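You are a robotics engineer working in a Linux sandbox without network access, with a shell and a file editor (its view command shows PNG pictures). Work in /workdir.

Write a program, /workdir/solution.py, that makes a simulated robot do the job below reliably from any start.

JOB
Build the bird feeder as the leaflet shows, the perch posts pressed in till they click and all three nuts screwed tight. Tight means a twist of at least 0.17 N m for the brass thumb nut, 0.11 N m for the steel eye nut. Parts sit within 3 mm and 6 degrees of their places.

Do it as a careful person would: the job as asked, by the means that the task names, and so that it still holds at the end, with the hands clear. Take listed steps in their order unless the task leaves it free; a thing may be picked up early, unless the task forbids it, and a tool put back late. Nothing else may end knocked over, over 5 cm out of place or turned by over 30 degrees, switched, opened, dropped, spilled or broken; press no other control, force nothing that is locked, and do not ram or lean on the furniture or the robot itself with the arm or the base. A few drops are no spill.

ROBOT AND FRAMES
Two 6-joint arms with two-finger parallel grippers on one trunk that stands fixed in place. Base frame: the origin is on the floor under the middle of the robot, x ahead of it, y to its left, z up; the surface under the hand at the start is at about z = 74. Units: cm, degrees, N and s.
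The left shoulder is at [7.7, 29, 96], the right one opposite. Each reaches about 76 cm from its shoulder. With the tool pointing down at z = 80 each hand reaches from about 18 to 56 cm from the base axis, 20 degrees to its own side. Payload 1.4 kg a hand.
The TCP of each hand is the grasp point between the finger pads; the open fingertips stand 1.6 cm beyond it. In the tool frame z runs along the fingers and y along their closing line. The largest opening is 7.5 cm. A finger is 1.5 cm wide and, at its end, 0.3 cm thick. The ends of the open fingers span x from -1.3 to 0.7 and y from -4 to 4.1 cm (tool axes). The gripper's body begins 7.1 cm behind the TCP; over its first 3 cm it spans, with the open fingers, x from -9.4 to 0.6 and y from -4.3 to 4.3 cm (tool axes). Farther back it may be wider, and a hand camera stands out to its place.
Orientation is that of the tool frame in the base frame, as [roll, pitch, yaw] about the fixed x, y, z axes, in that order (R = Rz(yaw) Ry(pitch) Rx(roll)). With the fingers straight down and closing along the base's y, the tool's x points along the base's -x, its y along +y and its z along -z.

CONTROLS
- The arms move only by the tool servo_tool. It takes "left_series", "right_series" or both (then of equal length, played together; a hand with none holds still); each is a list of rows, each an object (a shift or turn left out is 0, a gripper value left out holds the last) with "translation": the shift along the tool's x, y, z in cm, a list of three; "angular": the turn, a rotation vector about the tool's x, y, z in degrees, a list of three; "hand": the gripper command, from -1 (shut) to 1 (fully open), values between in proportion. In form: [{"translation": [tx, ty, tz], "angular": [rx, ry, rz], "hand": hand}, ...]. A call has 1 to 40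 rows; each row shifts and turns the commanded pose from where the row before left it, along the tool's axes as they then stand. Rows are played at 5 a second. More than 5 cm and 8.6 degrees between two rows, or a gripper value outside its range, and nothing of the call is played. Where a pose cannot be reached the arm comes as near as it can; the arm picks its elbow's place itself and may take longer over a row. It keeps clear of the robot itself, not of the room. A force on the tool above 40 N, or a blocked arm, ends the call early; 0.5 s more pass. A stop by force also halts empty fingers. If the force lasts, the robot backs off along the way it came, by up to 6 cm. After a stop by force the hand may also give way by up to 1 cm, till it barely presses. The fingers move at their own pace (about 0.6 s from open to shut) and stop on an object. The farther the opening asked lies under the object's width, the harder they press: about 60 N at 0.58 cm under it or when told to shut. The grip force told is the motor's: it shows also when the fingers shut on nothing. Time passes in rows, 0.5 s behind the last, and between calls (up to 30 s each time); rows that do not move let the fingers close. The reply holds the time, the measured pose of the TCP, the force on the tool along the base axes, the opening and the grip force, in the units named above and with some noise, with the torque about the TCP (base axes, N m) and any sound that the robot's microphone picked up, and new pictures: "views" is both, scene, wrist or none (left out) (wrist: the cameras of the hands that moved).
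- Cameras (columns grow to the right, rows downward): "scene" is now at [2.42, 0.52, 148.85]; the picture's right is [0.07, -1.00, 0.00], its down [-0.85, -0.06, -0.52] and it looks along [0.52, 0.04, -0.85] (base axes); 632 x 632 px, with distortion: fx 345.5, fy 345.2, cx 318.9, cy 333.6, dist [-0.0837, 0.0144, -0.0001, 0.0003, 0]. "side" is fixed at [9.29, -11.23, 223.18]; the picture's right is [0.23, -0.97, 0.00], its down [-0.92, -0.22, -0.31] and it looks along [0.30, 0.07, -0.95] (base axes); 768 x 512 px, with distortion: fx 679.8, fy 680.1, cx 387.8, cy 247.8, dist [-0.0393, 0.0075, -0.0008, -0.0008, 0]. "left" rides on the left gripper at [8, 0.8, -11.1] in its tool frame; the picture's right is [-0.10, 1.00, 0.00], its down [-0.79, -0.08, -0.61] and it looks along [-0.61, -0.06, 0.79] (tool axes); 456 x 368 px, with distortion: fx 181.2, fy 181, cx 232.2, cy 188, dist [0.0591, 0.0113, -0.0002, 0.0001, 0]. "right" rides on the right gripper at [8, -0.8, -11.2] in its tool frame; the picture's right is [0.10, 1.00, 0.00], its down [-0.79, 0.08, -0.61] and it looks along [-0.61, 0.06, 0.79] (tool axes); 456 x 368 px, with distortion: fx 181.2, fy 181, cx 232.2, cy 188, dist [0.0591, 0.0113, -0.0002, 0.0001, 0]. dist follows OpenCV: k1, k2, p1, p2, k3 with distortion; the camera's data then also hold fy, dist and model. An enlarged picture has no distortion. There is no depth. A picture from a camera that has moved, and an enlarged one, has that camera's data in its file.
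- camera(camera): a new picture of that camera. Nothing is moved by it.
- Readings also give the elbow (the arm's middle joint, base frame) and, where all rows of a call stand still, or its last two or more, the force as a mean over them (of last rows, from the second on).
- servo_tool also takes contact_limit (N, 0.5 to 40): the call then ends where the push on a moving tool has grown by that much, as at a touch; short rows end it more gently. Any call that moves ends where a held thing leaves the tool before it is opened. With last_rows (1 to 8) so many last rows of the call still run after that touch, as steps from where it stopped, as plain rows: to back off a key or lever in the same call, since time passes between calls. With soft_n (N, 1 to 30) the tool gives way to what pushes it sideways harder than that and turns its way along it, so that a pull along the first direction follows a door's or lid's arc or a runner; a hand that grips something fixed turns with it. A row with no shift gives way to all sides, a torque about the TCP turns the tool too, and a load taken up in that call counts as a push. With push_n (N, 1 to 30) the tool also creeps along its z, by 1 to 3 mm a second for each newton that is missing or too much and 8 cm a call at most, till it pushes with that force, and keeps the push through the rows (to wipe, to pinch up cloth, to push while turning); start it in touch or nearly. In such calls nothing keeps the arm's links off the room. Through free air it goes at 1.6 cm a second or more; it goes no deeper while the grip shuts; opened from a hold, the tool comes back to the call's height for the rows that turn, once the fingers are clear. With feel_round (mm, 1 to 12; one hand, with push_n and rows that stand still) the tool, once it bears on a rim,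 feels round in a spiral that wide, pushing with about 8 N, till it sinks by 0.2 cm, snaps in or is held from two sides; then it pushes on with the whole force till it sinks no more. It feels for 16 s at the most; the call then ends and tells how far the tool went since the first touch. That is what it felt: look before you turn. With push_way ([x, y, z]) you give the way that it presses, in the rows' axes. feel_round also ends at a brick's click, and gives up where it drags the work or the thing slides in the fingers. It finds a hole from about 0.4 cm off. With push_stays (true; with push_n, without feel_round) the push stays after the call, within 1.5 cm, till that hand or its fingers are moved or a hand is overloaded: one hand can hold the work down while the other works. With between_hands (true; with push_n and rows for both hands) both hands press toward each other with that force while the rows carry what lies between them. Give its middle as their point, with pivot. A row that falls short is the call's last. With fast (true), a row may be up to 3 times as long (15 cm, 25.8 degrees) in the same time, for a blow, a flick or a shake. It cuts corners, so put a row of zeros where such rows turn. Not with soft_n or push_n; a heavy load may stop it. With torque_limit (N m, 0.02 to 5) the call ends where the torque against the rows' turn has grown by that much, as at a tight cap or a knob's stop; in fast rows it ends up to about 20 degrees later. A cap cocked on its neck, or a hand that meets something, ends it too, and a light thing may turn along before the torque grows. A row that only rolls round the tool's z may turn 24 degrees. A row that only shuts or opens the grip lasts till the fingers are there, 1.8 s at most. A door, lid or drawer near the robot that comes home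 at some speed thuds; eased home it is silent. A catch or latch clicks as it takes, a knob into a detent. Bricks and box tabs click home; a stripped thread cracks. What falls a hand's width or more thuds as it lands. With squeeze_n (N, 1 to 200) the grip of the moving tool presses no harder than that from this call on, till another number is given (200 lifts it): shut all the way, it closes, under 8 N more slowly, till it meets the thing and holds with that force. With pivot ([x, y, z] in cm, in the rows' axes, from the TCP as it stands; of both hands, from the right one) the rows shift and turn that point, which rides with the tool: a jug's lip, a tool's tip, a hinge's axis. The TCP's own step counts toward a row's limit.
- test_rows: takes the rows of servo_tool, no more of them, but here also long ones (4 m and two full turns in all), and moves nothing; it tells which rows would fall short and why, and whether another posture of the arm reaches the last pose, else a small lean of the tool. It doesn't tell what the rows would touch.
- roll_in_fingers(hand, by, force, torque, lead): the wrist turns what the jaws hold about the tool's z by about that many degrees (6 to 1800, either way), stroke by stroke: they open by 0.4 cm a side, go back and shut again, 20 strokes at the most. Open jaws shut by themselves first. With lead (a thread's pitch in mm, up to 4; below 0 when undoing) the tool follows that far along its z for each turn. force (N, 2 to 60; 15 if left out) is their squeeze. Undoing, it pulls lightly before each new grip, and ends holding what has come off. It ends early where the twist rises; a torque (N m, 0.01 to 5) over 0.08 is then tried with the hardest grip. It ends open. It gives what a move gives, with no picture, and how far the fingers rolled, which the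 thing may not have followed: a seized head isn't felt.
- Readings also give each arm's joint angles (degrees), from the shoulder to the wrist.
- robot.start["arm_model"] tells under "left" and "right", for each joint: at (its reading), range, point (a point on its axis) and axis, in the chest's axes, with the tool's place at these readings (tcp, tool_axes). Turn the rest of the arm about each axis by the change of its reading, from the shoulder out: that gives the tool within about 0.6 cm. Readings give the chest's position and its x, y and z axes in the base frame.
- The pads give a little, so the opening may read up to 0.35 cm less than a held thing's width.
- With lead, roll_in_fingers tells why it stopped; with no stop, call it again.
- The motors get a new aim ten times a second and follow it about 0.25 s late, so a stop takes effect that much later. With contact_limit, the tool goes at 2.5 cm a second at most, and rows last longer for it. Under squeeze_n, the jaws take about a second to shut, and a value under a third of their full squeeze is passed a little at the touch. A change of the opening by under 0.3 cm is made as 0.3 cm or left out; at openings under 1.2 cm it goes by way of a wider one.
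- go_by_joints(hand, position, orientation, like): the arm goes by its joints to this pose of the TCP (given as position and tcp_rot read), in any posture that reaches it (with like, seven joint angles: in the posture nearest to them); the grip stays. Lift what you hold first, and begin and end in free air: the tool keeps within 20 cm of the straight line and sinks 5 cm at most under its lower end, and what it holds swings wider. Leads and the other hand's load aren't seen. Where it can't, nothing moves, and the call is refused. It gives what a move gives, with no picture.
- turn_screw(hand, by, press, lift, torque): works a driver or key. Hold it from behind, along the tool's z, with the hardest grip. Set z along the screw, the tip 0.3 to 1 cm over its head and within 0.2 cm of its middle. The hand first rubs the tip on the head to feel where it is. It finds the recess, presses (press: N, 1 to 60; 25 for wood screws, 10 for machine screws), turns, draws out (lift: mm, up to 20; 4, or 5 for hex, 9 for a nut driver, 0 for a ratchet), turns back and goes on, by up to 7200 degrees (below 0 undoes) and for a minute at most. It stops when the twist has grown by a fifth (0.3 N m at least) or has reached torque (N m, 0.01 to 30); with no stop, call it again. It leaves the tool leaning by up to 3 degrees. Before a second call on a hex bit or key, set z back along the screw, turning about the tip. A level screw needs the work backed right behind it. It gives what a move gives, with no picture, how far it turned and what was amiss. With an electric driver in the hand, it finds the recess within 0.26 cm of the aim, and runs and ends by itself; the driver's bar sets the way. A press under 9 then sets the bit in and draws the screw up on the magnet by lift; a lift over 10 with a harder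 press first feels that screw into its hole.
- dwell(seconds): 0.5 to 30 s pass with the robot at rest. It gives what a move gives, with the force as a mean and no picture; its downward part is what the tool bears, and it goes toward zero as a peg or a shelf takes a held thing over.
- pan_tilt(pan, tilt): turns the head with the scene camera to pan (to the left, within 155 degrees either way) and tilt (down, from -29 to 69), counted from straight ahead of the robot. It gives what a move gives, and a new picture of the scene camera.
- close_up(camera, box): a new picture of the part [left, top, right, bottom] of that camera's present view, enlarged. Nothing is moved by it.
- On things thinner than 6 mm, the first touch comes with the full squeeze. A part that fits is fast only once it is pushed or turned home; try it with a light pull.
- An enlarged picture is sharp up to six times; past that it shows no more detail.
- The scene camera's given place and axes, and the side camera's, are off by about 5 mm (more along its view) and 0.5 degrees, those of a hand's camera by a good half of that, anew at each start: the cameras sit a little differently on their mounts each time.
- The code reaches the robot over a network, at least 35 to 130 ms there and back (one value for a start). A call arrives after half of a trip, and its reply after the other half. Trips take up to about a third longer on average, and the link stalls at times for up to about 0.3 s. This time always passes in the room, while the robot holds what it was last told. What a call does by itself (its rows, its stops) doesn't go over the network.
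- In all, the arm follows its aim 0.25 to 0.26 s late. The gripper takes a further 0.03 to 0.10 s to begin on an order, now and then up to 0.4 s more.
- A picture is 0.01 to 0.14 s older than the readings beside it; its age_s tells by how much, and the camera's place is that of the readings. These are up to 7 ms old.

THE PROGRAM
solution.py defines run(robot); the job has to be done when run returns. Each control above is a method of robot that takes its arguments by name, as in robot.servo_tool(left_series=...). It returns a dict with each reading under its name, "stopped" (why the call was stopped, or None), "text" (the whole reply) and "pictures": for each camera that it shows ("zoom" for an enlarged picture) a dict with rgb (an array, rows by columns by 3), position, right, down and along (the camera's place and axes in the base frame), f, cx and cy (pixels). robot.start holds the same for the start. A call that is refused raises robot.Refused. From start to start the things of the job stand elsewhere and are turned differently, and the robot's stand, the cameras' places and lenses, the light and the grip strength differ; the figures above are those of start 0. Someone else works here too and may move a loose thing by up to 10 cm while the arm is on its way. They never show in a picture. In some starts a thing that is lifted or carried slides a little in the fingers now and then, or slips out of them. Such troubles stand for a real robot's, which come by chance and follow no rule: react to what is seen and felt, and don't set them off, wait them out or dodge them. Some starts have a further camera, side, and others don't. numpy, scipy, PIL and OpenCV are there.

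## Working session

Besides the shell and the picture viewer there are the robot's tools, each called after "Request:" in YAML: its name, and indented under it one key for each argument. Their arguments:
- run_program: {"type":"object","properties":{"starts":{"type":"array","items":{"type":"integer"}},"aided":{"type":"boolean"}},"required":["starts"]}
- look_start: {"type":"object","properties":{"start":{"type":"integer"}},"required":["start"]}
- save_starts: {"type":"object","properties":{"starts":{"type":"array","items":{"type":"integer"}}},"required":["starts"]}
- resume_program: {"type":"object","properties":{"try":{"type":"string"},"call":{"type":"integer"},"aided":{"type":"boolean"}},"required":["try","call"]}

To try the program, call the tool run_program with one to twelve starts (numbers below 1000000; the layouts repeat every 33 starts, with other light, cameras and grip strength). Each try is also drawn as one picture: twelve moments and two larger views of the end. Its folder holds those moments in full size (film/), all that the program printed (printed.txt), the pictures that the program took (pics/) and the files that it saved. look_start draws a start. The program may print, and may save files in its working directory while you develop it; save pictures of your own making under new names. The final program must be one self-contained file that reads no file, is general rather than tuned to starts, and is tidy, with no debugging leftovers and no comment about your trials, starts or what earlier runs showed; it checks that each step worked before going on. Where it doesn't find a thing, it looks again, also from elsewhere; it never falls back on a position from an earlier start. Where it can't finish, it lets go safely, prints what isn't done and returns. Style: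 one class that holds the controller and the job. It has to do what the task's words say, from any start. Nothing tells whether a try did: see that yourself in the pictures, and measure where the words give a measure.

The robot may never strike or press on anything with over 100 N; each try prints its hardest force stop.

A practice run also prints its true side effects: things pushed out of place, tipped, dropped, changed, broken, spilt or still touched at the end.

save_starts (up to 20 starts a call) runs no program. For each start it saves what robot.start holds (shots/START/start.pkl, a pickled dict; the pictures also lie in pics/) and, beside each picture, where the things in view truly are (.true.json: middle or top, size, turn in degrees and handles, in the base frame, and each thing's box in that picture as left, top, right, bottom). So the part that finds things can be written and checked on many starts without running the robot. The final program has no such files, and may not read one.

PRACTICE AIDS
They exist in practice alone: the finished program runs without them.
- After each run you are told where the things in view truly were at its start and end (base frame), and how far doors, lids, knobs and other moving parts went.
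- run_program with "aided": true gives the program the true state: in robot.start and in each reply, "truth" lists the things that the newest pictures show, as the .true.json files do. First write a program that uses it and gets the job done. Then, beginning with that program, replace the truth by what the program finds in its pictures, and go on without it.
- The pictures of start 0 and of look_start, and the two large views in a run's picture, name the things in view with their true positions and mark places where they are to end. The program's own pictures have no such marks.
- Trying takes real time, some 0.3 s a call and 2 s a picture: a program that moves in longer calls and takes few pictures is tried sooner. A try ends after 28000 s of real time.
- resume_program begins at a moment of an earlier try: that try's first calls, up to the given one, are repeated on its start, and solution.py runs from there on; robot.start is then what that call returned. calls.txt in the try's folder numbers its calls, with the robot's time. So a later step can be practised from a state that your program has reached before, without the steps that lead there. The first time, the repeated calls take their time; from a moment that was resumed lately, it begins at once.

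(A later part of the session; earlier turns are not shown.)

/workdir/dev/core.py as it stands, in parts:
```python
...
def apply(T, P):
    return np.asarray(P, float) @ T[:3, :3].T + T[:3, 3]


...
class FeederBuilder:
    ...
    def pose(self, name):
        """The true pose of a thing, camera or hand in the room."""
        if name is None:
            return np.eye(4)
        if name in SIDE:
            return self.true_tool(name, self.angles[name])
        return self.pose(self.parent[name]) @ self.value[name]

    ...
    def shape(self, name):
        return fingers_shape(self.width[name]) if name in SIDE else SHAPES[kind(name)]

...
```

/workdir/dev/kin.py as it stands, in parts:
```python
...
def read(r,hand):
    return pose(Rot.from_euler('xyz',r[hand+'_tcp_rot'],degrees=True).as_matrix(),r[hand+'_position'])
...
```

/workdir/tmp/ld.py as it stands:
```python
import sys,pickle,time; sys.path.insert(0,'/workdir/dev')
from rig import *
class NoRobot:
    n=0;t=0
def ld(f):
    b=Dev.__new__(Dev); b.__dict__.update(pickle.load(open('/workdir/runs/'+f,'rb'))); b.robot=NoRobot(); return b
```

```bash
cd /workdir && sed -n '60,275p' src/10_shapes.py | cut -c1-200
```

```text
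    edges = rim(outline, high, gap) + (rim(outline, low, gap, -1) if bottom else [])
    for k, p in enumerate(outline):
        if faces[k] @ faces[k - 1] < 0.85:
            edges += line([*p, low], [*p, high], faces[k - 1], faces[k], min(gap, (high - low) / 14))
    return edges


def tube(a, b, radius, gap):
    return line(a, b, np.zeros(3), np.zeros(3), gap, radius) + line(a, b, np.zeros(3), np.zeros(3), gap, -radius)


def moved_edges(T, edges):
    E = np.array(edges)
    return list(np.c_[apply(T, E[:, :3]), (E[:, 3:12].reshape(-1, 3) @ T[:3, :3].T).reshape(-1, 9), E[:, 12]])


def scenery(placed):
    """Many shapes, each given with its pose, as one."""
    return dict(edges=np.vstack([moved_edges(T, shape['edges'][::3]) for T, shape in placed]), shrink=0, colour=None,
                solids=np.concatenate([moved_solids(T, shape['solids'], -shape['shrink']) for T, shape in placed]))


def make_shape(edges, solids, colour=None, shrink=0.06):
    """Solids are given by their corners; they hide their own edges only from `shrink` inside on."""
    solids = [np.asarray(s, float) for s in solids]
    edges = np.array(edges)
    corners = np.vstack(solids)
    within = [np.random.default_rng(0).dirichlet(np.full(len(s), 0.3), 4 * int(np.ptp(s, axis=0).sum() / 2)) @ s for s in solids]
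    return dict(edges=edges, solids=np.array([hull(s) for s in solids]), pieces=solids, corners=corners, colour=colour,
                shrink=shrink, middle=(corners.min(0) + corners.max(0)) / 2, size=np.ptp(corners, axis=0),
                bounds=np.array([box(*zip(s.min(0), s.max(0))) for s in solids]), points=np.vstack([edges[::3, :3]] + within))


ALONG_X = frame([[0, 0, 1], [1, 0, 0], [0, 1, 0]], np.zeros(3))   # turns a y-z profile into a bar along x


def floor_shape(top=1.7, rod=7.4):
    z = top - 0.07
    edges = prism(rectangle(15, 9.5, 1.2), 0, top, 0.5) + rim(rectangle(5.81, 2.08), z, 0.5, hole=True)
    for s in (1, -1):
        for hole in (rectangle(5.81, 2.12, 0, (0, 4.9 * s)), rectangle(0.98, 4.57, 0, (rod * s, 0)),
                     circle(2.18, (11.8 * s, 0)), circle(0.52, (10 * s, 8.2), 12), circle(0.52, (10 * s, -8.2), 12)):
            edges += rim(hole, z, 0.5, hole=True)
    return make_shape(edges, [extrude(rectangle(15, 9.5, 1.2), 0, top)], 'wood', 0.15)


def pan_shape(a=5.7, b=1.98, high=1.8, corner=0.42, bead=0.09, pitch=0.613, radius=0.12):
    """Of its 16 by 4 drain holes, only so many count that the pattern cannot be taken for a shifted one."""
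    walls = [box((-a, a), (s * b, s * (b - bead)), (0, high)) for s in (1, -1)]
    walls += [box((s * a, s * (a - bead)), (-b, b), (0, high)) for s in (1, -1)]
    edges = prism(rectangle(a, b, corner), 0, high, 0.4) + rim(rectangle(a - bead, b - bead, corner - bead), high, 0.6, hole=True)
    for hole in np.vstack([box((7.5, 6.5, -6.5, -7.5), (1.5, 0.5, -0.5, -1.5), (0,)), box((4.5, 1.5, -1.5, -4.5), (1.5, -1.5), (0,))]):
        edges += rim(circle(radius, pitch * hole[:2], 6), 0.12, 1, hole=True)
    return make_shape(edges, walls + [box((-a, a), (-b, b), (0, 0.12))], 'steel', 0.04)


def wedge_shape(a=5.7, b=1.97, side=1.74, high=3.6):
    profile = [(-b, 0), (b, 0), (b, side), (0, high), (-b, side)]
    return make_shape(moved_edges(ALONG_X, prism(profile, -a, a, 0.3)),
                      [apply(ALONG_X, extrude(profile, -a, a))], 'pale')


def lathe(profile, gap, corners):
    """Edges of a round body from its profile (radius, z), which runs upward with the body on its left."""
    profile, edges = np.array(profile, float), []
    sides = unit(np.diff(profile, axis=0))
    faces = sides[:, ::-1] * [1, -1]
    for (r, low), (R, high) in zip(profile[:-1], profile[1:]):
        if r == R:
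            edges += tube((0, 0, low), (0, 0, high), r, gap)
    for (r, z), before, after in zip(profile[1:-1], faces[:-1], faces[1:]):
        if before[0] * after[1] - before[1] * after[0] > 0.6:
            edges += [np.r_[r * c, z, -c[1], c[0], 0, before[0] * c, before[1], after[0] * c, after[1], 0]
                      for c in circle(1, corners=corners)]
    return edges


def drums(*pieces):
    return [extrude(circle(r, corners=12), low, high) for r, low, high in pieces]


def post_shape(foot=0.495, body=0.797, pin=0.395, low=0.76, high=2.77, top=4.05, bevel=0.06):
    profile = [(0, 0), (foot - bevel, 0), (foot, bevel), (foot, low), (body, low), (body, high), (pin, high),
               (pin, top - bevel), (pin - bevel, top), (0, top)]
    return make_shape(lathe(profile, 0.12, 20), drums((foot, 0, low), (body, low, high), (pin, high, top)), 'green')


def rod_shape(radius=0.3, thread=14.97, top=16.9, bevel=0.11):
    profile = [(0, thread), (radius, thread), (radius, top - bevel), (radius - bevel, top), (0, top)]
    return make_shape(lathe(profile, 0.08, 12), drums((radius, 1.7, top)), 'steel', 0.08)


def cup_shape(foot=2.06, outer=2.41, inner=2.1, low=1.0, ledge=1.7, high=3.0):
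    edges = lathe([(0, 0), (foot, 0), (foot, low), (outer, ledge), (outer, high), (0, high)], 0.15, 48)
    return make_shape(edges + rim(circle(inner, corners=36), high, 1, hole=True),
                      drums((foot, 0, ledge), (outer, ledge, high)), 'blue', 0.1)


def thumb_shape(hub=0.9, outer=1.23, low=0.48, high=1.38, hole=0.33):
    edges = lathe([(0, 0), (hub, 0), (hub, low), (outer, low), (outer, high), (0, high)], 0.15, 36)
    return make_shape(edges + rim(circle(hole, corners=16), high, 1, hole=True),
                      drums((hub, 0, low), (outer, low, high)), 'brass')


def eye_shape(collar=1.0, high=1.11, centre=2.69, ring=1.28, wire=0.33, hole=0.33):
    points = np.insert(circle(ring, (0, centre)), 1, 0, 1)
    edges = lathe([(0, 0), (collar, 0), (collar, high), (0, high)], 0.15, 28) + rim(circle(hole, corners=10), 0, 1, -1, True)
    for a, b in zip(points, np.roll(points, -1, 0)):
        edges += tube(a, b, wire, 1)
    ball = wire * np.vstack([np.eye(3), -np.eye(3), unit(box((-1, 1), (-1, 1), (-1, 1)))])
    solids = [np.vstack([points[k] + ball, points[(k + 3) % 24] + ball]) for k in range(0, 24, 3)]
    return make_shape(edges, solids + drums((collar, 0, high)), 'steel', 0.1)


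def strip_shape(a, b, high, corner, holes, radius, colour, stud=None, sunk=0.07):
    """A flat bar with holes along it and perhaps a stud (radius, top) in its middle."""
    edges, solids = prism(rectangle(a, b, corner), 0, high, 0.3), [extrude(rectangle(a, b, corner), 0, high)]
    for x in holes:
        edges += rim(circle(radius, (x, 0), 16), high - sunk, 0.2, hole=True)
    if stud:
        edges += tube((0, 0, high), (0, 0, stud[1]), stud[0], 0.2)
        solids.append(extrude(circle(stud[0], corners=8), high, stud[1]))
    return make_shape(edges, solids, colour, 0.1)


def rail_shape(a=11.3, b=0.9, high=0.97, corner=0.4, hole=10.0, radius=0.45):
    return strip_shape(a, b, high, corner, (hole, -hole), radius, 'pale')


def bar_shape(a=9.0, b=0.99, high=0.79, corner=0.4, hole=7.4, radius=0.365, stud=0.29, top=1.6):
    return strip_shape(a, b, high, corner, (hole, -hole), radius, 'steel', (stud, top))


def holder_shape(a=8.0, b=1.7, high=1.38, corner=0.4, pitch=4.2, radius=0.585):
    return strip_shape(a, b, high, corner, pitch * np.array([-1.5, -0.5, 0.5, 1.5]), radius, 'drab')


def end_shape(a=0.895, b=4.47, eave=10.42, high=12.5, ridge=1.18, groove=3.39, wide=0.21, deep=0.54, stop=3.0, bore=0.355):
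    """Its two grooves face +x."""
    profile = [(-b, 0), (b, 0), (b, eave), (ridge, high), (-ridge, high), (-b, eave)]
    edges = moved_edges(ALONG_X, prism(profile, -a, a, 0.4)) + rim(circle(bore, corners=12), high - 0.05, 0.2, hole=True)
    for y, s in itertools.product((groove, -groove), (1, -1)):
        lip, slope = y + s * wide, (high - eave) / (b - ridge)
        mouth = (a, lip, eave + slope * (b - abs(lip)))
        edges += line((a, lip, stop), mouth, (1, 0, 0), (0, -s, 0), 0.4)
        edges += line(mouth, np.add(mouth, (-deep, 0, 0)), (0, slope * np.sign(y), 1), (0, -s, 0), 0.14)
    return make_shape(edges, [apply(ALONG_X, extrude(profile, -a, a))], 'wood', 0.1)


def pane_shape(a=6.9, b=0.15, high=7.6):
    return make_shape(prism(rectangle(a, b), 0, high, 0.3), [box((-a, a), (-b, b), (0, high))], 'glass', 0.04)


def roof_shape(a=10.5, b=7.2, ridge=1.2, top=5.5, under=3.7, thick=0.79, hole=7.4, radius=0.36):
    beam = [(-ridge, under), (ridge, under), (ridge, top), (-ridge, top)]
    slope = np.array([(ridge, under), (b, 0), (b, thick), (ridge, under + thick)])
    edges, solids = prism(beam, -a, a, 0.4), [extrude(beam, -a, a)]
    for profile in (slope, slope[::-1] * [-1, 1]):
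        edges += prism(profile, -a, a, 0.5)
        solids.append(extrude(profile, -a, a))
    edges = moved_edges(ALONG_X, edges)
    for x in (hole, -hole):
        edges += rim(circle(radius, (x, 0), 16), top - 0.05, 0.2, hole=True)
    return make_shape(edges, [apply(ALONG_X, s) for s in solids], 'green', 0.08)


def rack_shape(a=12.46, b=5.41, high=1.98, corner=0.58, x=10.6, thick=0.96, long=4.57, y=2.8, slit=0.19, span=7.07):
    edges = prism(rectangle(a, b, corner), 0, high, 0.4)
    for s in (1, -1):
        for slot in (rectangle(thick, long, 0, (s * x, 0)), rectangle(span, slit, 0, (0, s * y))):
            edges += rim(slot, high - 0.03, 0.4, hole=True)
    return make_shape(edges, [extrude(rectangle(a, b, corner), 0, high)], 'drab', 0.1)


def leaflet_shape(a=21.1, slant=30.3, lean=32):
    """The leaflet on its stand; it faces -x and its lower edge lies on the y axis."""
    sheet = turn(1, lean) @ ALONG_X
    edges = rim(rectangle(a, slant / 2, 0, (0, slant / 2)), 0, 0.6, -1)
    corners = apply(sheet, box((-a, a), (0, slant), (0,)))
    return make_shape(moved_edges(sheet, edges), [np.vstack([corners, corners * [1, 1, 0]])], 'paper', 0.3)


SHAPES = dict(floor=floor_shape(), pan=pan_shape(), wedge=wedge_shape(), post=post_shape(), rail=rail_shape(),
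              cup=cup_shape(), end=end_shape(), pane=pane_shape(), roof=roof_shape(), bar=bar_shape(),
              thumb=thumb_shape(), eye=eye_shape(), rack=rack_shape(), holder=holder_shape(), leaflet=leaflet_shape(),
              rod=rod_shape())
ROUND = ('post', 'cup', 'thumb', 'rod')
NUTS = ('thumb', 'eye')
for _kind, _shape in SHAPES.items():
    _shape['headings'] = 1 if _kind in ROUND else dict(end=360, leaflet=70).get(_kind, 180)

# The ways in which a kind can rest, as turns about its x and y; the first is how it is laid out.
RESTS = dict(pan=[(0, 0), (180, 0), (90, 0)], wedge=[(0, 0), (137, 0), (90, 0)], post=[(90, 0), (0, 0), (180, 0)],
             rail=[(0, 0), (90, 0)], cup=[(0, 0), (180, 0), (90, 0)], pane=[(0, 0), (90, 0)],
             end=[(0, 0), (0, 90), (0, -90), (90, 0)], roof=[(0, 0), (142, 0)], bar=[(0, 0), (131, 0), (90, 0)],
             thumb=[(0, 0), (180, 0), (90, 0)], eye=[(101, 0), (0, 0)])

# Mean and spread of each material's tones, counted from the table's.
COLOURS = dict(wood=((-0.15, 0.85, 0.0), (0.45, 0.25, 0.11)), pale=((0.05, 0.36, 0.05), (0.45, 0.16, 0.08)),
               brass=((0.1, 0.9, 0.28), (0.5, 0.35, 0.13)), drab=((-0.35, 0.2, 0.0), (0.5, 0.12, 0.06)),
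               green=((-0.4, -0.1, 0.48), (0.45, 0.16, 0.2)), blue=((-0.5, -0.9, 0.0), (0.5, 0.35, 0.15)),
               glass=((0.0, -0.22, 0.07), (0.4, 0.14, 0.07)), steel=((0.15, -0.1, 0.0), (0.6, 0.13, 0.07)),
               paper=((0.2, -0.05, 0.0), (0.4, 0.15, 0.08)))


def kind(name):
    return name.split()[0]


def rests(name):
    """The poses of a thing that rests on z = 0 with its middle over the origin."""
    shape, poses = SHAPES[kind(name)], []
    for roll, pitch in RESTS.get(kind(name), [(0, 0)]):
        T = turn(1, pitch) @ turn(0, roll) @ shift(*-shape['middle'])
        poses.append(shift(0, 0, -apply(T, shape['corners'])[:, 2].min()) @ T)
    return poses
```

```bash
cd /workdir && cat src/15_gripper.py src/40_plan.py | cut -c1-200; cat tools/dry.sh
```

```text
# The finger's section, from its tip up: z, the x of its slanted edge, and its thickness.
FINGER = np.array([(1.6, -0.8, 0.29), (0.0, -2.0, 0.58), (-1.05, -2.9, 0.76), (-4.3, -5.8, 2.17), (-6.3, -7.0, 2.7)])
FINGER_FRONT = 0.6
SIGHT = unit([-8, 0, 12])   # from the hand's camera to the fingertips
CARRIAGE = box((-9.4, 0.7), (-6.4, 6.4), (-8.8, -5.6))
FINGER_CORNERS = np.array([(x, y, z) for z, back, thick in FINGER for x in (FINGER_FRONT, back) for y in (0, thick)])
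FINGER_SOLIDS = {s: np.array([hull(np.array([(x, s * y, z) for z, back, thick in FINGER[k:k + 3]
                                             for x in (FINGER_FRONT, back) for y in (0, thick)])) for k in (0, 2)])
                 for s in (1, -1)}


def fingers_shape(width=7.5):
    """The outline of the fingers as the hand's camera sees it."""
    edges = []
    for s in (1, -1):
        pad = np.array([(0.5, 0, 1.6), (-0.75, 0, 1.55), (-3.28, 0, -2)]) + [0, s * width / 2, 0]
        back = np.array([(0.6, 0.29, 1.5), (0.57, 0.76, -1.05), (0.53, 2.17, -4.3)]) * [1, s, 1] + [0, s * width / 2, 0]
        for k in (0, 1):
            edges += line(pad[k], pad[k + 1], (0, -s, 0), (-k, 0.3 * s, 1), 0.15)
            edges += line(back[k], back[k + 1], (1, 0, 0), (-1, 0.3 * s, 0), 0.2)
        edges += line((0.6, s * (width / 2 + 0.06), 1.6), (0.6, s * (width / 2 + 0.22), 1.6), (1, 0, 0), UP, 0.04)
    return make_shape(edges, [box((-9.4, 0.6), (-4.3, 4.3), (-8.7, -7.1))])


def gripper_solids(width):
    """Fingers and their carriage in the tool frame, for what they hide."""
    reach = max(4.4, width / 2 + 2.7)
    return np.concatenate([moved_solids(shift(0, s * width / 2, 0), FINGER_SOLIDS[s]) for s in (1, -1)]
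                          + [[hull(np.vstack([box((-9.4, 0.7), (-reach, reach), (-8.8, -6.1)), box((-9.4,), (-reach, reach), (-5.1,))]))]])


def finger_balls():
    """Both shut fingers as balls (x, y, z, radius) in the tool frame."""
    balls = []
    for z in (1.45, 0.9, 0.3, -0.4, -1.2, -2.1, -3.1, -4.2, -5.3):
        back, thick = (np.interp(-z, -FINGER[:, 0], FINGER[:, k]) for k in (1, 2))
        r = thick / 2
        for x in np.linspace(FINGER_FRONT - r, back + r, 3 + (z < 0) + (z < -1)):
            balls += [(x, s * r, z, r) for s in (1, -1)]
    return np.array(balls)


FINGER_BALLS = finger_balls()
CARRIAGE_BALLS = np.array([(x, y, z, r) for x, z, r in [(x, -7.4, 1.2) for x in np.linspace(-8.3, -0.5, 6)] + [(-8.9, -5.7, 0.65)]
                           for y in np.linspace(-3.2, 3.2, 6)])
MOTOR_BALLS = {hand: np.array([(-4.4, 0, z, 3.0) for z in (-10.5, -12.5, -14.5)] + [(-7.5, y, -10.0, 1.3) for y in (-0.7, 0.7)]
                              + [(x, s * 0.065 * (x + 4.4), -12.3, 0.55) for x in np.arange(-1, 8, 0.9)]
                              + [(8.65, s * 0.85, -11.9, 1.55)]) for hand, s in SIDE.items()}


def carried(T, balls, sideways=None):
    """Where some balls are at each of many poses, perhaps shifted along the poses' y."""
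    P = balls[:, :3] @ T[:, :3, :3].transpose(0, 2, 1) + T[:, None, :3, 3]
    return P if sideways is None else P + sideways[..., None] * T[:, None, :3, 1]


ARM_BALLS = {2: np.array([(0, 0, 0, 5.0)] + [(-6, 0, z, 4.2) for z in (5, 10, 15, 20)]),
             3: np.array([(0, 0, 0, 4.6), (-3.5, 0, 3, 3.8), (-5.5, 0, 7.4, 3.8), (-2, 0, 7.4, 3.8), (0.5, 0, 7.4, 3.4)]),
             1: np.array([(0, 0, 20, 4.6)])}


def arm_pieces(s):
    """An arm as it looks from outside: convex pieces, each with the link that carries it."""
    beams = [(1, 0, 3, 3.6, 0, 24), (1, 0, 3.5, 4.4, 21, 29.5), (2, -4.7, 4.7, 4, -3, 5), (2, -6, 2.8, 3.3, 3, 21),
             (2, -6, 2.8, 3.8, 19, 27), (3, -5.5, 3.5, 3, 3, 10.5), (3, 0, 3, 3, -2, 10), (6, -4.4, 3.1, 3.1, -17, -8.5)]
    pieces = [(link, extrude(circle(1, corners=8) * [a, b] * 1.12 + [x, 0], low, high)) for link, x, a, b, low, high in beams]
    return pieces + [(6, box((-2, 8), (-0.45, 0.45), (-12.75, -11.85)) @ [[1, 0.065 * s, 0], [0, 1, 0], [0, 0, 1]] + [0, 0.29 * s, 0]),
                     (6, box((7.5, 9.8), (-1.1, 1.1), (-13.1, -10.8)) + [0, 0.85 * s, 0])]


ARM_PIECES = {hand: [(link, corners, hull(corners)) for link, corners in arm_pieces(s)] for hand, s in SIDE.items()}
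PLATE = box((-20, 16.2), (-45, 45), (79.5, 86.2))    # the arms' mounting plate
PLATE_SOLID = np.array([hull(PLATE)])

ROBOT_BOXES = [PLATE + [0.6, 0, 0], box((-20, 6), (-9, 9), (86, 160))] + [box((0, 12), (24 * s, 36 * s), (86, 101)) for s in (1, -1)]
ROBOT_BOXES += [box((-50, 120), (68 * s, 90 * s), (0, 200)) for s in (1, -1)]    # the arms stay over the table
ARM_BOXES = {1: box((-6, 6), (-6.5, 6.5), (-6, 33)), 2: box((-11.5, 5), (-6, 6), (-6, 30)), 3: box((-10, 5), (-5, 5), (-5, 12))}
HAND_BOX = box((-9.5, 10.3), (-6.5, 6.5), (-17, 1.6))
SWEEP = np.array([0.8, 0.8, 0.6, 0.4, 0.3, 0.2])   # cm that a degree of each joint moves the hand, at most


def gripper_obstacles(hand, T, width):
    """A gripper at some pose as obstacles: convex solids, each with the low and high corner of a box round it."""
    solids = list(gripper_solids(width)) + [solid for link, _, solid in ARM_PIECES[hand] if link == 6]
    return [(apply(T, HAND_BOX).min(0), apply(T, HAND_BOX).max(0), moved_solids(T, solid)) for solid in solids]


def arm_obstacles(hand, F, width):
    """A whole arm, with its links at F, as obstacles."""
    placed = [apply(F[link], corners) for link, corners in ARM_BOXES.items()]
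    return [(corners.min(0), corners.max(0), hull(corners)) for corners in placed] + gripper_obstacles(hand, F[6], width)


def gripper_gaps(hand, T, width, obstacles):
    """The least gaps, up to 3 cm, at many tool poses: of the fingers, and of the rest of the gripper."""
    half = np.reshape(width, (-1, 1)) / 2
    fingers = carried(T, FINGER_BALLS, half * np.sign(FINGER_BALLS[:, 1]))
    carriage = carried(T, CARRIAGE_BALLS, np.maximum(half - 1.6, 0) * CARRIAGE_BALLS[:, 1] / 3.2)
    body = np.concatenate([carriage, carried(T, MOTOR_BALLS[hand])], 1)
    return gaps(fingers, FINGER_BALLS[:, 3], obstacles), gaps(body, np.r_[CARRIAGE_BALLS[:, 3], MOTOR_BALLS[hand][:, 3]], obstacles)


def raised(T, height):
    """Tool poses lifted straight up or, if the fingers' plane leans much, as steeply as that plane allows."""
    y, T = T[..., :3, 1], T.copy()
    T[..., :3, 3] += height * unit(UP - y * y[..., 2:] * (np.abs(y[..., 2:]) > 0.45) - 0.001 * T[..., :3, 2])
    return T


def gaps(P, radii, obstacles):
    """For each row of ball centres, the least gap (up to 3 cm) to the table and to some obstacles."""
    least = np.minimum((P[..., 2] - radii).min(1) - TABLE, 3)
    low, high = (P - radii[:, None]).min(1) - 3, (P + radii[:, None]).max(1) + 3
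    for a, b, planes in obstacles:
        rows = np.flatnonzero((low < b).all(1) & (high > a).all(1))
        if len(rows):
            near = np.maximum(a - P[rows], P[rows] - b).max(2) - radii
            i, j = np.nonzero(near < least[rows, None])
            depth = (P[rows[i], j] @ planes[:, :3].T + planes[:, 3]).max(1) - radii[j]
            np.minimum.at(least, rows[i], np.maximum(depth, near[i, j]))
    return least


def gaps_between(outlines, other, ways=np.zeros((1, 2))):
    """The gaps in plan between convex outlines and another one; the outlines may be swept along some ways."""
    D = circle(1, corners=360).T
    return ((other @ D).min(0) - (outlines @ D).max(-2) - np.maximum(ways @ D, 0)).max(-1)


def cheapest_path(cost, first, last):
    """The cheapest way between two cells of a grid, as flat indices, or None."""
    cells = np.argwhere(cost < np.inf)
    flat = np.ravel_multi_index(cells.T, cost.shape)
    i, j = KDTree(cells).query_pairs(1.8, output_type='ndarray').T
    weights = np.linalg.norm(cells[i] - cells[j], axis=1) * (cost.flat[flat[i]] + cost.flat[flat[j]])
    total, before = dijkstra(csr_matrix((weights, (flat[i], flat[j])), (cost.size,) * 2), False, last, True)
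    path = [first]
    while total[first] < np.inf and path[-1] != last:
        path.append(before[path[-1]])
    return np.array(path) if path[-1] == last else None


def branch(node):
    while node:
        yield node[0]
        node = node[1]


def shortened(path, is_free, rng):
    """Cuts corners off a path wherever the cut is free."""
    for _ in range(14):
        if len(path) > 2:
            i, j = sorted(rng.choice(len(path) - 1, 2, replace=False))
            a, b = (path[k] + (path[k + 1] - path[k]) * rng.random() for k in (i, j))
            if is_free(a, b):
                path = path[:i + 1] + [a, b] + path[j + 1:]
    for i in range(len(path) - 2, 0, -1):
        if is_free(path[i - 1], path[i + 1]):
            del path[i]
    return path

    # ------------------------------------------------------------ keeping clear

    def obstacles(self, skip=(), arm=None):
        """The robot's trunk, the things and perhaps an arm."""
        found = [(corners.min(0), corners.max(0), hull(corners)) for corners in ROBOT_BOXES]
        for name in self.things:
            if name not in skip:
                found += self.solids_at(name, self.pose(name))
        return found + (arm_obstacles(arm, self.true_links(arm), self.width[arm]) if arm else [])

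    def solids_at(self, name, T):
        corners = apply(T, self.shape(name)['bounds'])
        return list(zip(corners.min(1), corners.max(1), moved_solids(T, self.shape(name)['solids'])))

    def links_at(self, hand, T):
        base = self.value[hand + ' base']
        return [base @ F for F in links(hand, np.nan_to_num(joint_angles(hand, inv(base) @ T)))]

    def clearances(self, hand, T, width, obstacles, load=None):
        """The least gaps, up to 3 cm, at many tool poses: of the fingers with their load (points in the
        tool frame), and of the rest of the arm."""
        F, (fingers, body) = self.links_at(hand, T), gripper_gaps(hand, T, width, obstacles)
        if load is not None:
            fingers = np.minimum(fingers, gaps(carried(T, load), np.zeros(len(load)), obstacles))
        arm = np.concatenate([carried(F[link], balls) for link, balls in ARM_BALLS.items()], 1)
        balls = np.vstack([CARRIAGE_BALLS, MOTOR_BALLS[hand]])
        own = (carried(T, balls) - F[1][:, None, :3, 3]) @ F[1][:, :3, :3]
        own[..., 2] -= np.clip(own[..., 2], 0, 26.4)
        to_upper_arm = (np.linalg.norm(own, axis=2) - balls[:, 3]).min(1) - 5.4
        return fingers, np.min([body, gaps(arm, np.vstack(list(ARM_BALLS.values()))[:, 3], obstacles), to_upper_arm], 0)

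    def tools_at(self, hand, Q):
        """True tool poses for many sets of readings, with the present sag."""
        return self.value[hand + ' base'] @ links(hand, Q + self.joint_errors(hand, self.angles[hand]))[-1]

    def leeway(self, hand, Q, ends, width, obstacles, load, margin):
        """For many sets of readings on a way between two ends: the gaps, and by how much they exceed what is
        needed.  That is some margin, but less near an end that is tight itself."""
        Q = np.vstack([ends, Q])
        T, room, out = self.tools_at(hand, Q), joint_room(Q), wrist_reach(Q)
        fine = (room > min(2, room[:2].min() - 0.1)) & (out > min(12, out[:2].min() - 0.1))
        gap = np.full(len(Q), -9.0)
        gap[fine] = np.minimum(*self.clearances(hand, T[fine], width, obstacles, load))
        away = np.linalg.norm(T[:, None, :3, 3] - T[:2, :3, 3], axis=2)
        return gap[2:], (gap - np.minimum(margin, (gap[:2] - 0.15 + 0.15 * away).min(1)))[2:]

    def route(self, hand, start, goal, width, obstacles, load=None, margin=1.5):
        """Joint readings to pass on a free way between two postures, or None."""
        def free_part(a, b):
            """How far along the way from a to b it is free."""
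            Q = np.linspace(a, b, 2 + int(np.abs((b - a) * SWEEP).sum() / 1.5))
            blocked = np.flatnonzero(self.leeway(hand, Q, [start, goal], width, obstacles, load, margin)[1] < 0)
            return 1.0 if not len(blocked) else max(0, blocked[0] - 2) / (len(Q) - 1)

        if free_part(start, goal) == 1:
            return [goal]
        trees = [[(start, None)], [(goal, None)]]
        for k in range(300):
            aim = start + (goal - start) * self.rng.random() + self.rng.normal(0, 8 + k / 4, 6) * [1, 1, 1, 1, 0.7, 1]
            aim += [0, -12, -4, 8, 0, 0]
            tips = []
            for tree in trees[::1 if k % 2 else -1]:
                near = min(tree, key=lambda node: np.abs((node[0] - aim) * SWEEP).sum())
                part = free_part(near[0], aim)
                if part == 0:
                    break
                aim = near[0] + part * (aim - near[0])
                tree.append((aim, near))
                tips.append(tree[-1])
            if len(tips) == 2 and part == 1:
                first, second = (list(branch(tip)) for tip in tips[::1 if k % 2 else -1])
                return shortened(first[::-1] + second[1:], lambda a, b: free_part(a, b) == 1, self.rng)[1:]
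        return None

    def low_route(self, hand, start, goal, width, obstacles, load):
        """Like route, but it keeps a load low and away from the table's rim, where a fall does least harm."""
        first, last = self.tools_at(hand, np.array([start, goal]))[:, :3, 3]
        count = 3 + int(max(np.linalg.norm((last - first)[:2]) / 2, np.abs(goal - start).max() / 9))
        climb = int(round((last - first)[2] / 2))
        across, levels = range(-7, 8), range(min(climb, 0), max(climb, 0) + 8)
        T = np.tile(self.tools_at(hand, np.linspace(start, goal, count))[:, None], (1, len(across) * len(levels), 1, 1))
        offsets = box((0,), across, levels) @ turn(2, heading(last - first))[:3, :3].T
        T[..., :3, 3] = np.linspace(first, last - 2 * climb * UP, count)[:, None] + 2 * offsets
        T, grid = T.reshape(-1, 4, 4), (count, len(across), len(levels))
        Q = np.nan_to_num(self.angles_for(hand, T @ self.value[hand + ' local']))
        ends = [np.ravel_multi_index((i, 7, levels.index(k)), grid) for i, k in ((0, 0), (count - 1, climb))]
        Q[ends] = start, goal
        gap, spare = self.leeway(hand, Q, [start, goal], width, obstacles, load, 1.8)
        risk = 0.25 * (T[:, 2, 3] - min(first[2], last[2])) + 0.2 * np.maximum(31 - T[:, 0, 3], 0) + 0.2 * np.maximum(np.abs(T[:, 1, 3]) - 44, 0)
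        cost = np.where(spare >= 0, 1 + risk + 3 * (3 - gap) ** 2, np.inf)
        for _ in range(6):
            path = cheapest_path(cost.reshape(grid), *ends)
            if path is None:
                break
            between = np.linspace(Q[path[:-1]], Q[path[1:]], 3, endpoint=False, axis=1)
            spare = self.leeway(hand, between.reshape(-1, 6), [start, goal], width, obstacles, load, 1.6)[1].reshape(-1, 3).min(1)
            if spare.min() > -0.15:
                return list(Q[path[1:]])
            cost[[k for k in path[1:][spare <= -0.15] if k not in ends]] = np.inf
        return None
#!/bin/bash
# dry.sh starts... : two processes
export OMP_NUM_THREADS=1 OPENBLAS_NUM_THREADS=1
cd /workdir; python3 tools/build.py
printf "%s\n" "$@" | xargs -P ${P:-2} -I{} sh -c "python3 tmp/dry2.py v $R {} > tmp/dry/{}.txt 2>&1"
for s in "$@"; do cat tmp/dry/$s.txt; done | tools/dsum.sh
```

```bash
cd /workdir && sed -n '/^#49[0-9]/,/^#612/p' runs/036_start12/out.txt | grep -v "scene \(floor\|rack\|end\|pane\|rail\|holder\|wedge\|cup\|post [123]\|thumb\|pan\|bar\|eye\|roof\)" | cut -c1-150 | head -70; ls runs/036_start12/*.jpg | grep -v "/f[0-9]" | tr '\n' ' '
```

```text
runs/036_start12/hunt496.jpg runs/036_start12/hunt497.jpg runs/036_start12/hunt501.jpg runs/036_start12/hunt502.jpg runs/036_start12/survey32.jpg runs/036_start12/survey493.jpg runs/036_start12/survey542.jpg runs/036_start12/survey580.jpg runs/036_start12/survey603.jpg runs/036_start12/survey623.jpg runs/036_start12/survey642.jpg runs/036_start12/survey663.jpg runs/036_start12/survey683.jpg runs/036_start12/survey693.jpg runs/036_start12/survey713.jpg runs/036_start12/survey733.jpg runs/036_start12/survey773.jpg runs/036_start12/survey796.jpg runs/036_start12/survey808.jpg runs/036_start12/survey819.jpg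 runs/036_start12/survey830.jpg 
```

```bash
cd /workdir && awk '/^#50[0-9]/{p=1} /^#623/{p=0} p' runs/036_start12/out.txt | grep  "post 4\|^#" | cut -c1-150 | head -70; python3 - <<'E'
exec(open('tmp/ld.py').read())
import glob
for f in sorted(glob.glob('runs/036_start12/snap*'))[-7:]:
    b=ld(f[5:]); 
    if 'post 4' in b.things: T=b.pose('post 4'); print(f[-8:], np.round(apply(T,b.shape('post')['middle']),1), np.round(T[:3,2],2), np.round(b.pose('rack')[:3,3],1))
E
```

```text
#501 595s confirm post 4 [0.73] needs 0.36 colour 0.83 part 1.00
#502 595s None
#504 595s drag rack [0. 3. 0.] ('end 2', 'right', np.float64(1.0211273870381525))
#513 616s before closing [ 0.14  0.01  0.04 -0.   -0.    0.  ] [-5.4, 0.0, -0.7]
#514 617s closed 1.75 1.79
#516 618s dragged [ 68.22 -21.41  73.91] -89.76191330995101 [1.6, -2.7, 1.8]
#518 620s dragged [ 68.17 -18.45  73.91] -89.69513492576091 [-3.7, -2.2, -1.6]
#522 623s None
#523 623s rake post 4 right 6.321800711399141 [-5.6   2.16  0.  ] 70.0
   [291] right post 4 s0.68 n138 part1.00 moved0.09 odd1
   [292] right post 4 s0.69 n131 part1.00 moved0.05 odd0
#530 634s pressed 0.65 [ 0.21 -0.06 -0.18] [1.3, -0.1, 1.5]
#531 638s raked None [1.6, -0.9, -1.2]
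   [315] scene post 4 s0.82 n132 part1.00 moved6.15 odd8
#542 648s None
#544 648s drag rack [0. 3. 0.] ('end 2', 'right', np.float64(1.0052389752643485))
#552 675s before closing [ 0.01 -0.01  0.1   0.    0.    0.  ] [2.4, -0.9, -0.4]
#553 677s closed 1.75 1.79
#555 678s dragged [ 68.3  -16.98  73.91] -90.43475026044028 [-4.4, -2.7, -0.6]
#557 679s dragged [ 68.18 -15.32  73.91] -90.71045742897118 [-1.8, -2.6, -0.2]
#561 683s None
#562 683s rake post 4 right 3.494460801666901 [-5.61  2.13  0.  ] 63.0
   [327] right post 4 s0.69 n131 part1.00 moved0.10 odd1
   [328] right post 4 s0.69 n119 part1.00 moved0.22 odd6
#568 693s pressed 0.65 [ 0.15  0.23 -0.18] [-5.3, 1.3, 2.7]
#569 697s raked None [2.6, 0.5, -1.0]
   [351] scene post 4 s0.84 n129 part1.00 moved6.24 odd36
#580 705s None
#581 705s rake post 4 right 3.056443416273468 [-5.91 -1.06  0.  ] 56.0
   [354] right post 4 s0.64 n132 part1.00 moved0.14 odd1
   [355] right post 4 s0.67 n128 part0.98 moved0.07 odd1
#591 728s pressed 0.65 [ 0.11 -0.08 -0.07] [-4.1, -0.5, 1.4]
#592 732s raked None [2.0, -0.4, -0.5]
   [378] scene post 4 s0.83 n129 part1.00 moved5.98 odd33
#603 742s None
#604 742s rake post 4 right 3.067718294342902 [-5.91 -1.06  0.  ] 56.0
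   [381] right post 4 s0.64 n132 part1.00 moved0.10 odd1
   [382] right post 4 s0.65 n114 part0.87 moved0.10 odd1
#611 762s pressed 0.65 [ 0.14 -0.02 -0.2 ] [-5.4, 0.9, 2.3]
#612 765s raked None [1.2, -0.6, -0.2]
   [405] scene post 4 s0.82 n129 part1.00 moved5.91 odd48
0683.pkl [ 78.7 -37.4  74.8] [-0.84  0.54  0.01] [ 68.1 -15.3  73.9]
0798.pkl [ 84.2 -28.   74.8] [-0.85  0.53  0.  ] [ 68.2 -12.2  73.9]
0810.pkl [ 84.2 -28.   74.8] [-0.85  0.52  0.  ] [ 68.2 -12.2  73.9]
0821.pkl [ 84.2 -28.   74.8] [-0.85  0.52  0.  ] [ 68.2 -12.2  73.9]
0832.pkl [ 84.2 -28.   74.8] [-0.85  0.52  0.  ] [ 68.2 -12.2  73.9]
```

View /workdir/runs/036_start12/survey542.jpg

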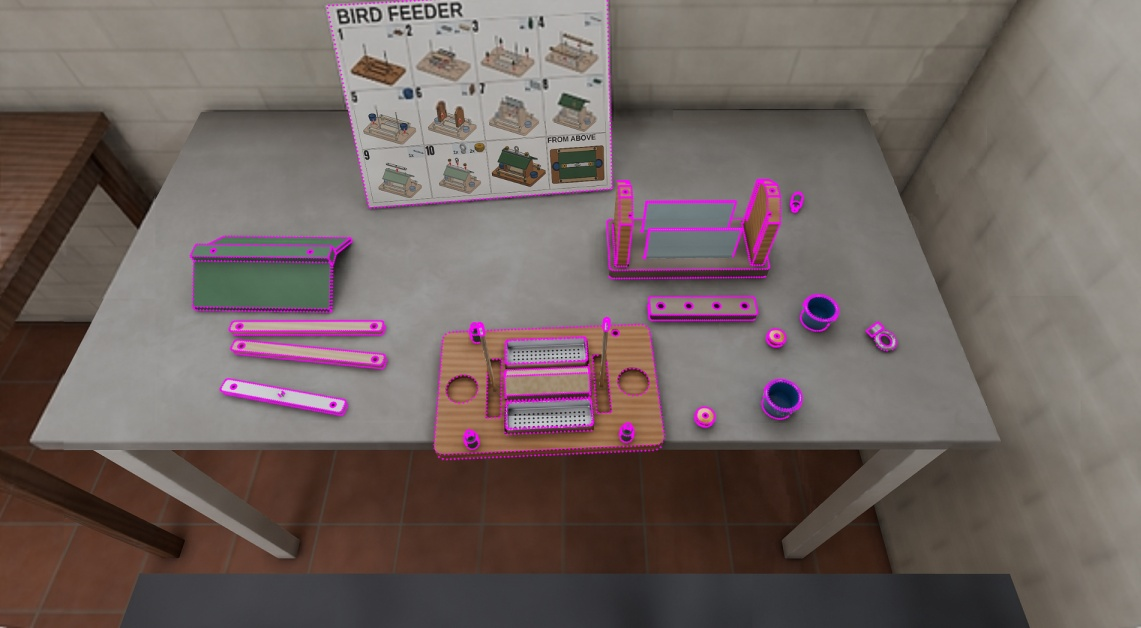

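```bash
cd /workdir && python3 - <<'E'
import glob,re,numpy as np
out=[]
for f in glob.glob('runs/0[23][3-9]*/moves.txt'):
    prev={}
    for l in open(f):
        m=re.match(r'(\d+) .*servo_tool (\{.*\}) rows\[(\d+)\] ([lr]) p\[(.*?)\] F\[(.*?)\] M\[(.*?)\] w([\d.]+) f([\d.]+)',l)
        if m:
            p=np.array(eval(m[5]));F=eval(m[6])
            dz=p[2]-prev.get(m[4],p)[2]; prev[m[4]]=p
            out.append((F[2],dz,float(m[8]),float(m[9]),f[5:-10],m[1]))
F=np.array([o[0] for o in out]); dz=np.array([o[1] for o in out]); w=np.array([o[2] for o in out]); g=np.array([o[3] for o in out])
print(len(F),np.percentile(F,[0.1,0.5,1,5,25,50]))
for nm,s in dict(up=(dz>0.15)&(dz<1),lift=(dz>2.5)&(dz<20)&(g>8)).items(): print(nm,s.sum(),np.percentile(F[s],[0,1,5,25,50,75,95]))
for o in out:
    if o[0]<-4.5: print(o[4],o[5],o[0],round(o[1],2),o[2],o[3],end=' | ')
E
```

```text
8274 [-10.8727  -3.4635  -2.5     -1.6     -0.6      0.1   ]
up 677 [-11.9    -9.748  -2.3    -1.2    -0.6     0.1     1.4  ]
lift 493 [-21.5   -2.7   -2.14  -1.5   -1.    -0.3    0.6 ]
033_start4 724 -8.9 -0.9 0.22 53.0 | 033_start9 1080 -4.8 -0.33 2.38 36.3 | 029_start8 998 -7.3 0.27 2.35 30.6 | 029_start8 999 -11.8 0.27 2.35 30.1 | 029_start8 1000 -10.1 0.01 2.35 30.3 | 029_start8 1001 -12.3 -0.05 2.35 30.9 | 029_start8 1002 -10.8 0.12 2.35 30.6 | 029_start8 1003 -8.7 0.18 2.35 30.6 | 029_start8 1005 -10.6 0.17 2.35 30.5 | 029_start8 1006 -10.6 0.01 2.35 30.7 | 029_start8 1007 -7.2 -0.4 2.35 30.9 | 029_start8 1010 -7.1 -0.35 2.35 30.8 | 036_start16 1320 -10.5 0.24 2.38 36.2 | 036_start16 1321 -11.2 0.4 2.38 36.4 | 036_start16 1322 -8.3 0.09 2.38 36.7 | 036_start16 1324 -9.7 0.48 2.38 37.0 | 036_start16 1325 -11.3 -0.11 2.38 36.5 | 036_start16 1326 -4.9 -0.57 2.38 36.1 | 036_start16 1329 -8.2 -0.42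 2.38 35.6 | 036_start16 1332 -10.8 0.31 2.34 35.4 | 036_start16 1333 -9.9 0.45 2.38 35.1 | 036_start16 1334 -7.8 0.12 2.34 34.6 | 036_start16 1335 -7.8 -0.05 2.34 34.3 | 036_start16 1336 -10.9 0.0 2.34 33.9 | 036_start16 1337 -9.4 -0.01 2.34 34.3 | 036_start16 1339 -12.5 0.12 2.34 35.2 | 036_start16 1340 -11.9 0.2 2.34 34.6 | 036_start16 1341 -6.2 -0.62 2.34 33.9 | 036_start16 1344 -4.9 -0.34 2.34 33.3 | 036_start16 1347 -7.8 0.45 2.34 34.0 | 036_start16 1348 -9.3 0.02 2.34 33.4 | 036_start16 1351 -21.5 2.89 2.34 34.4 | 036_start16 1353 -15.8 -6.71 2.56 44.9 | 
```

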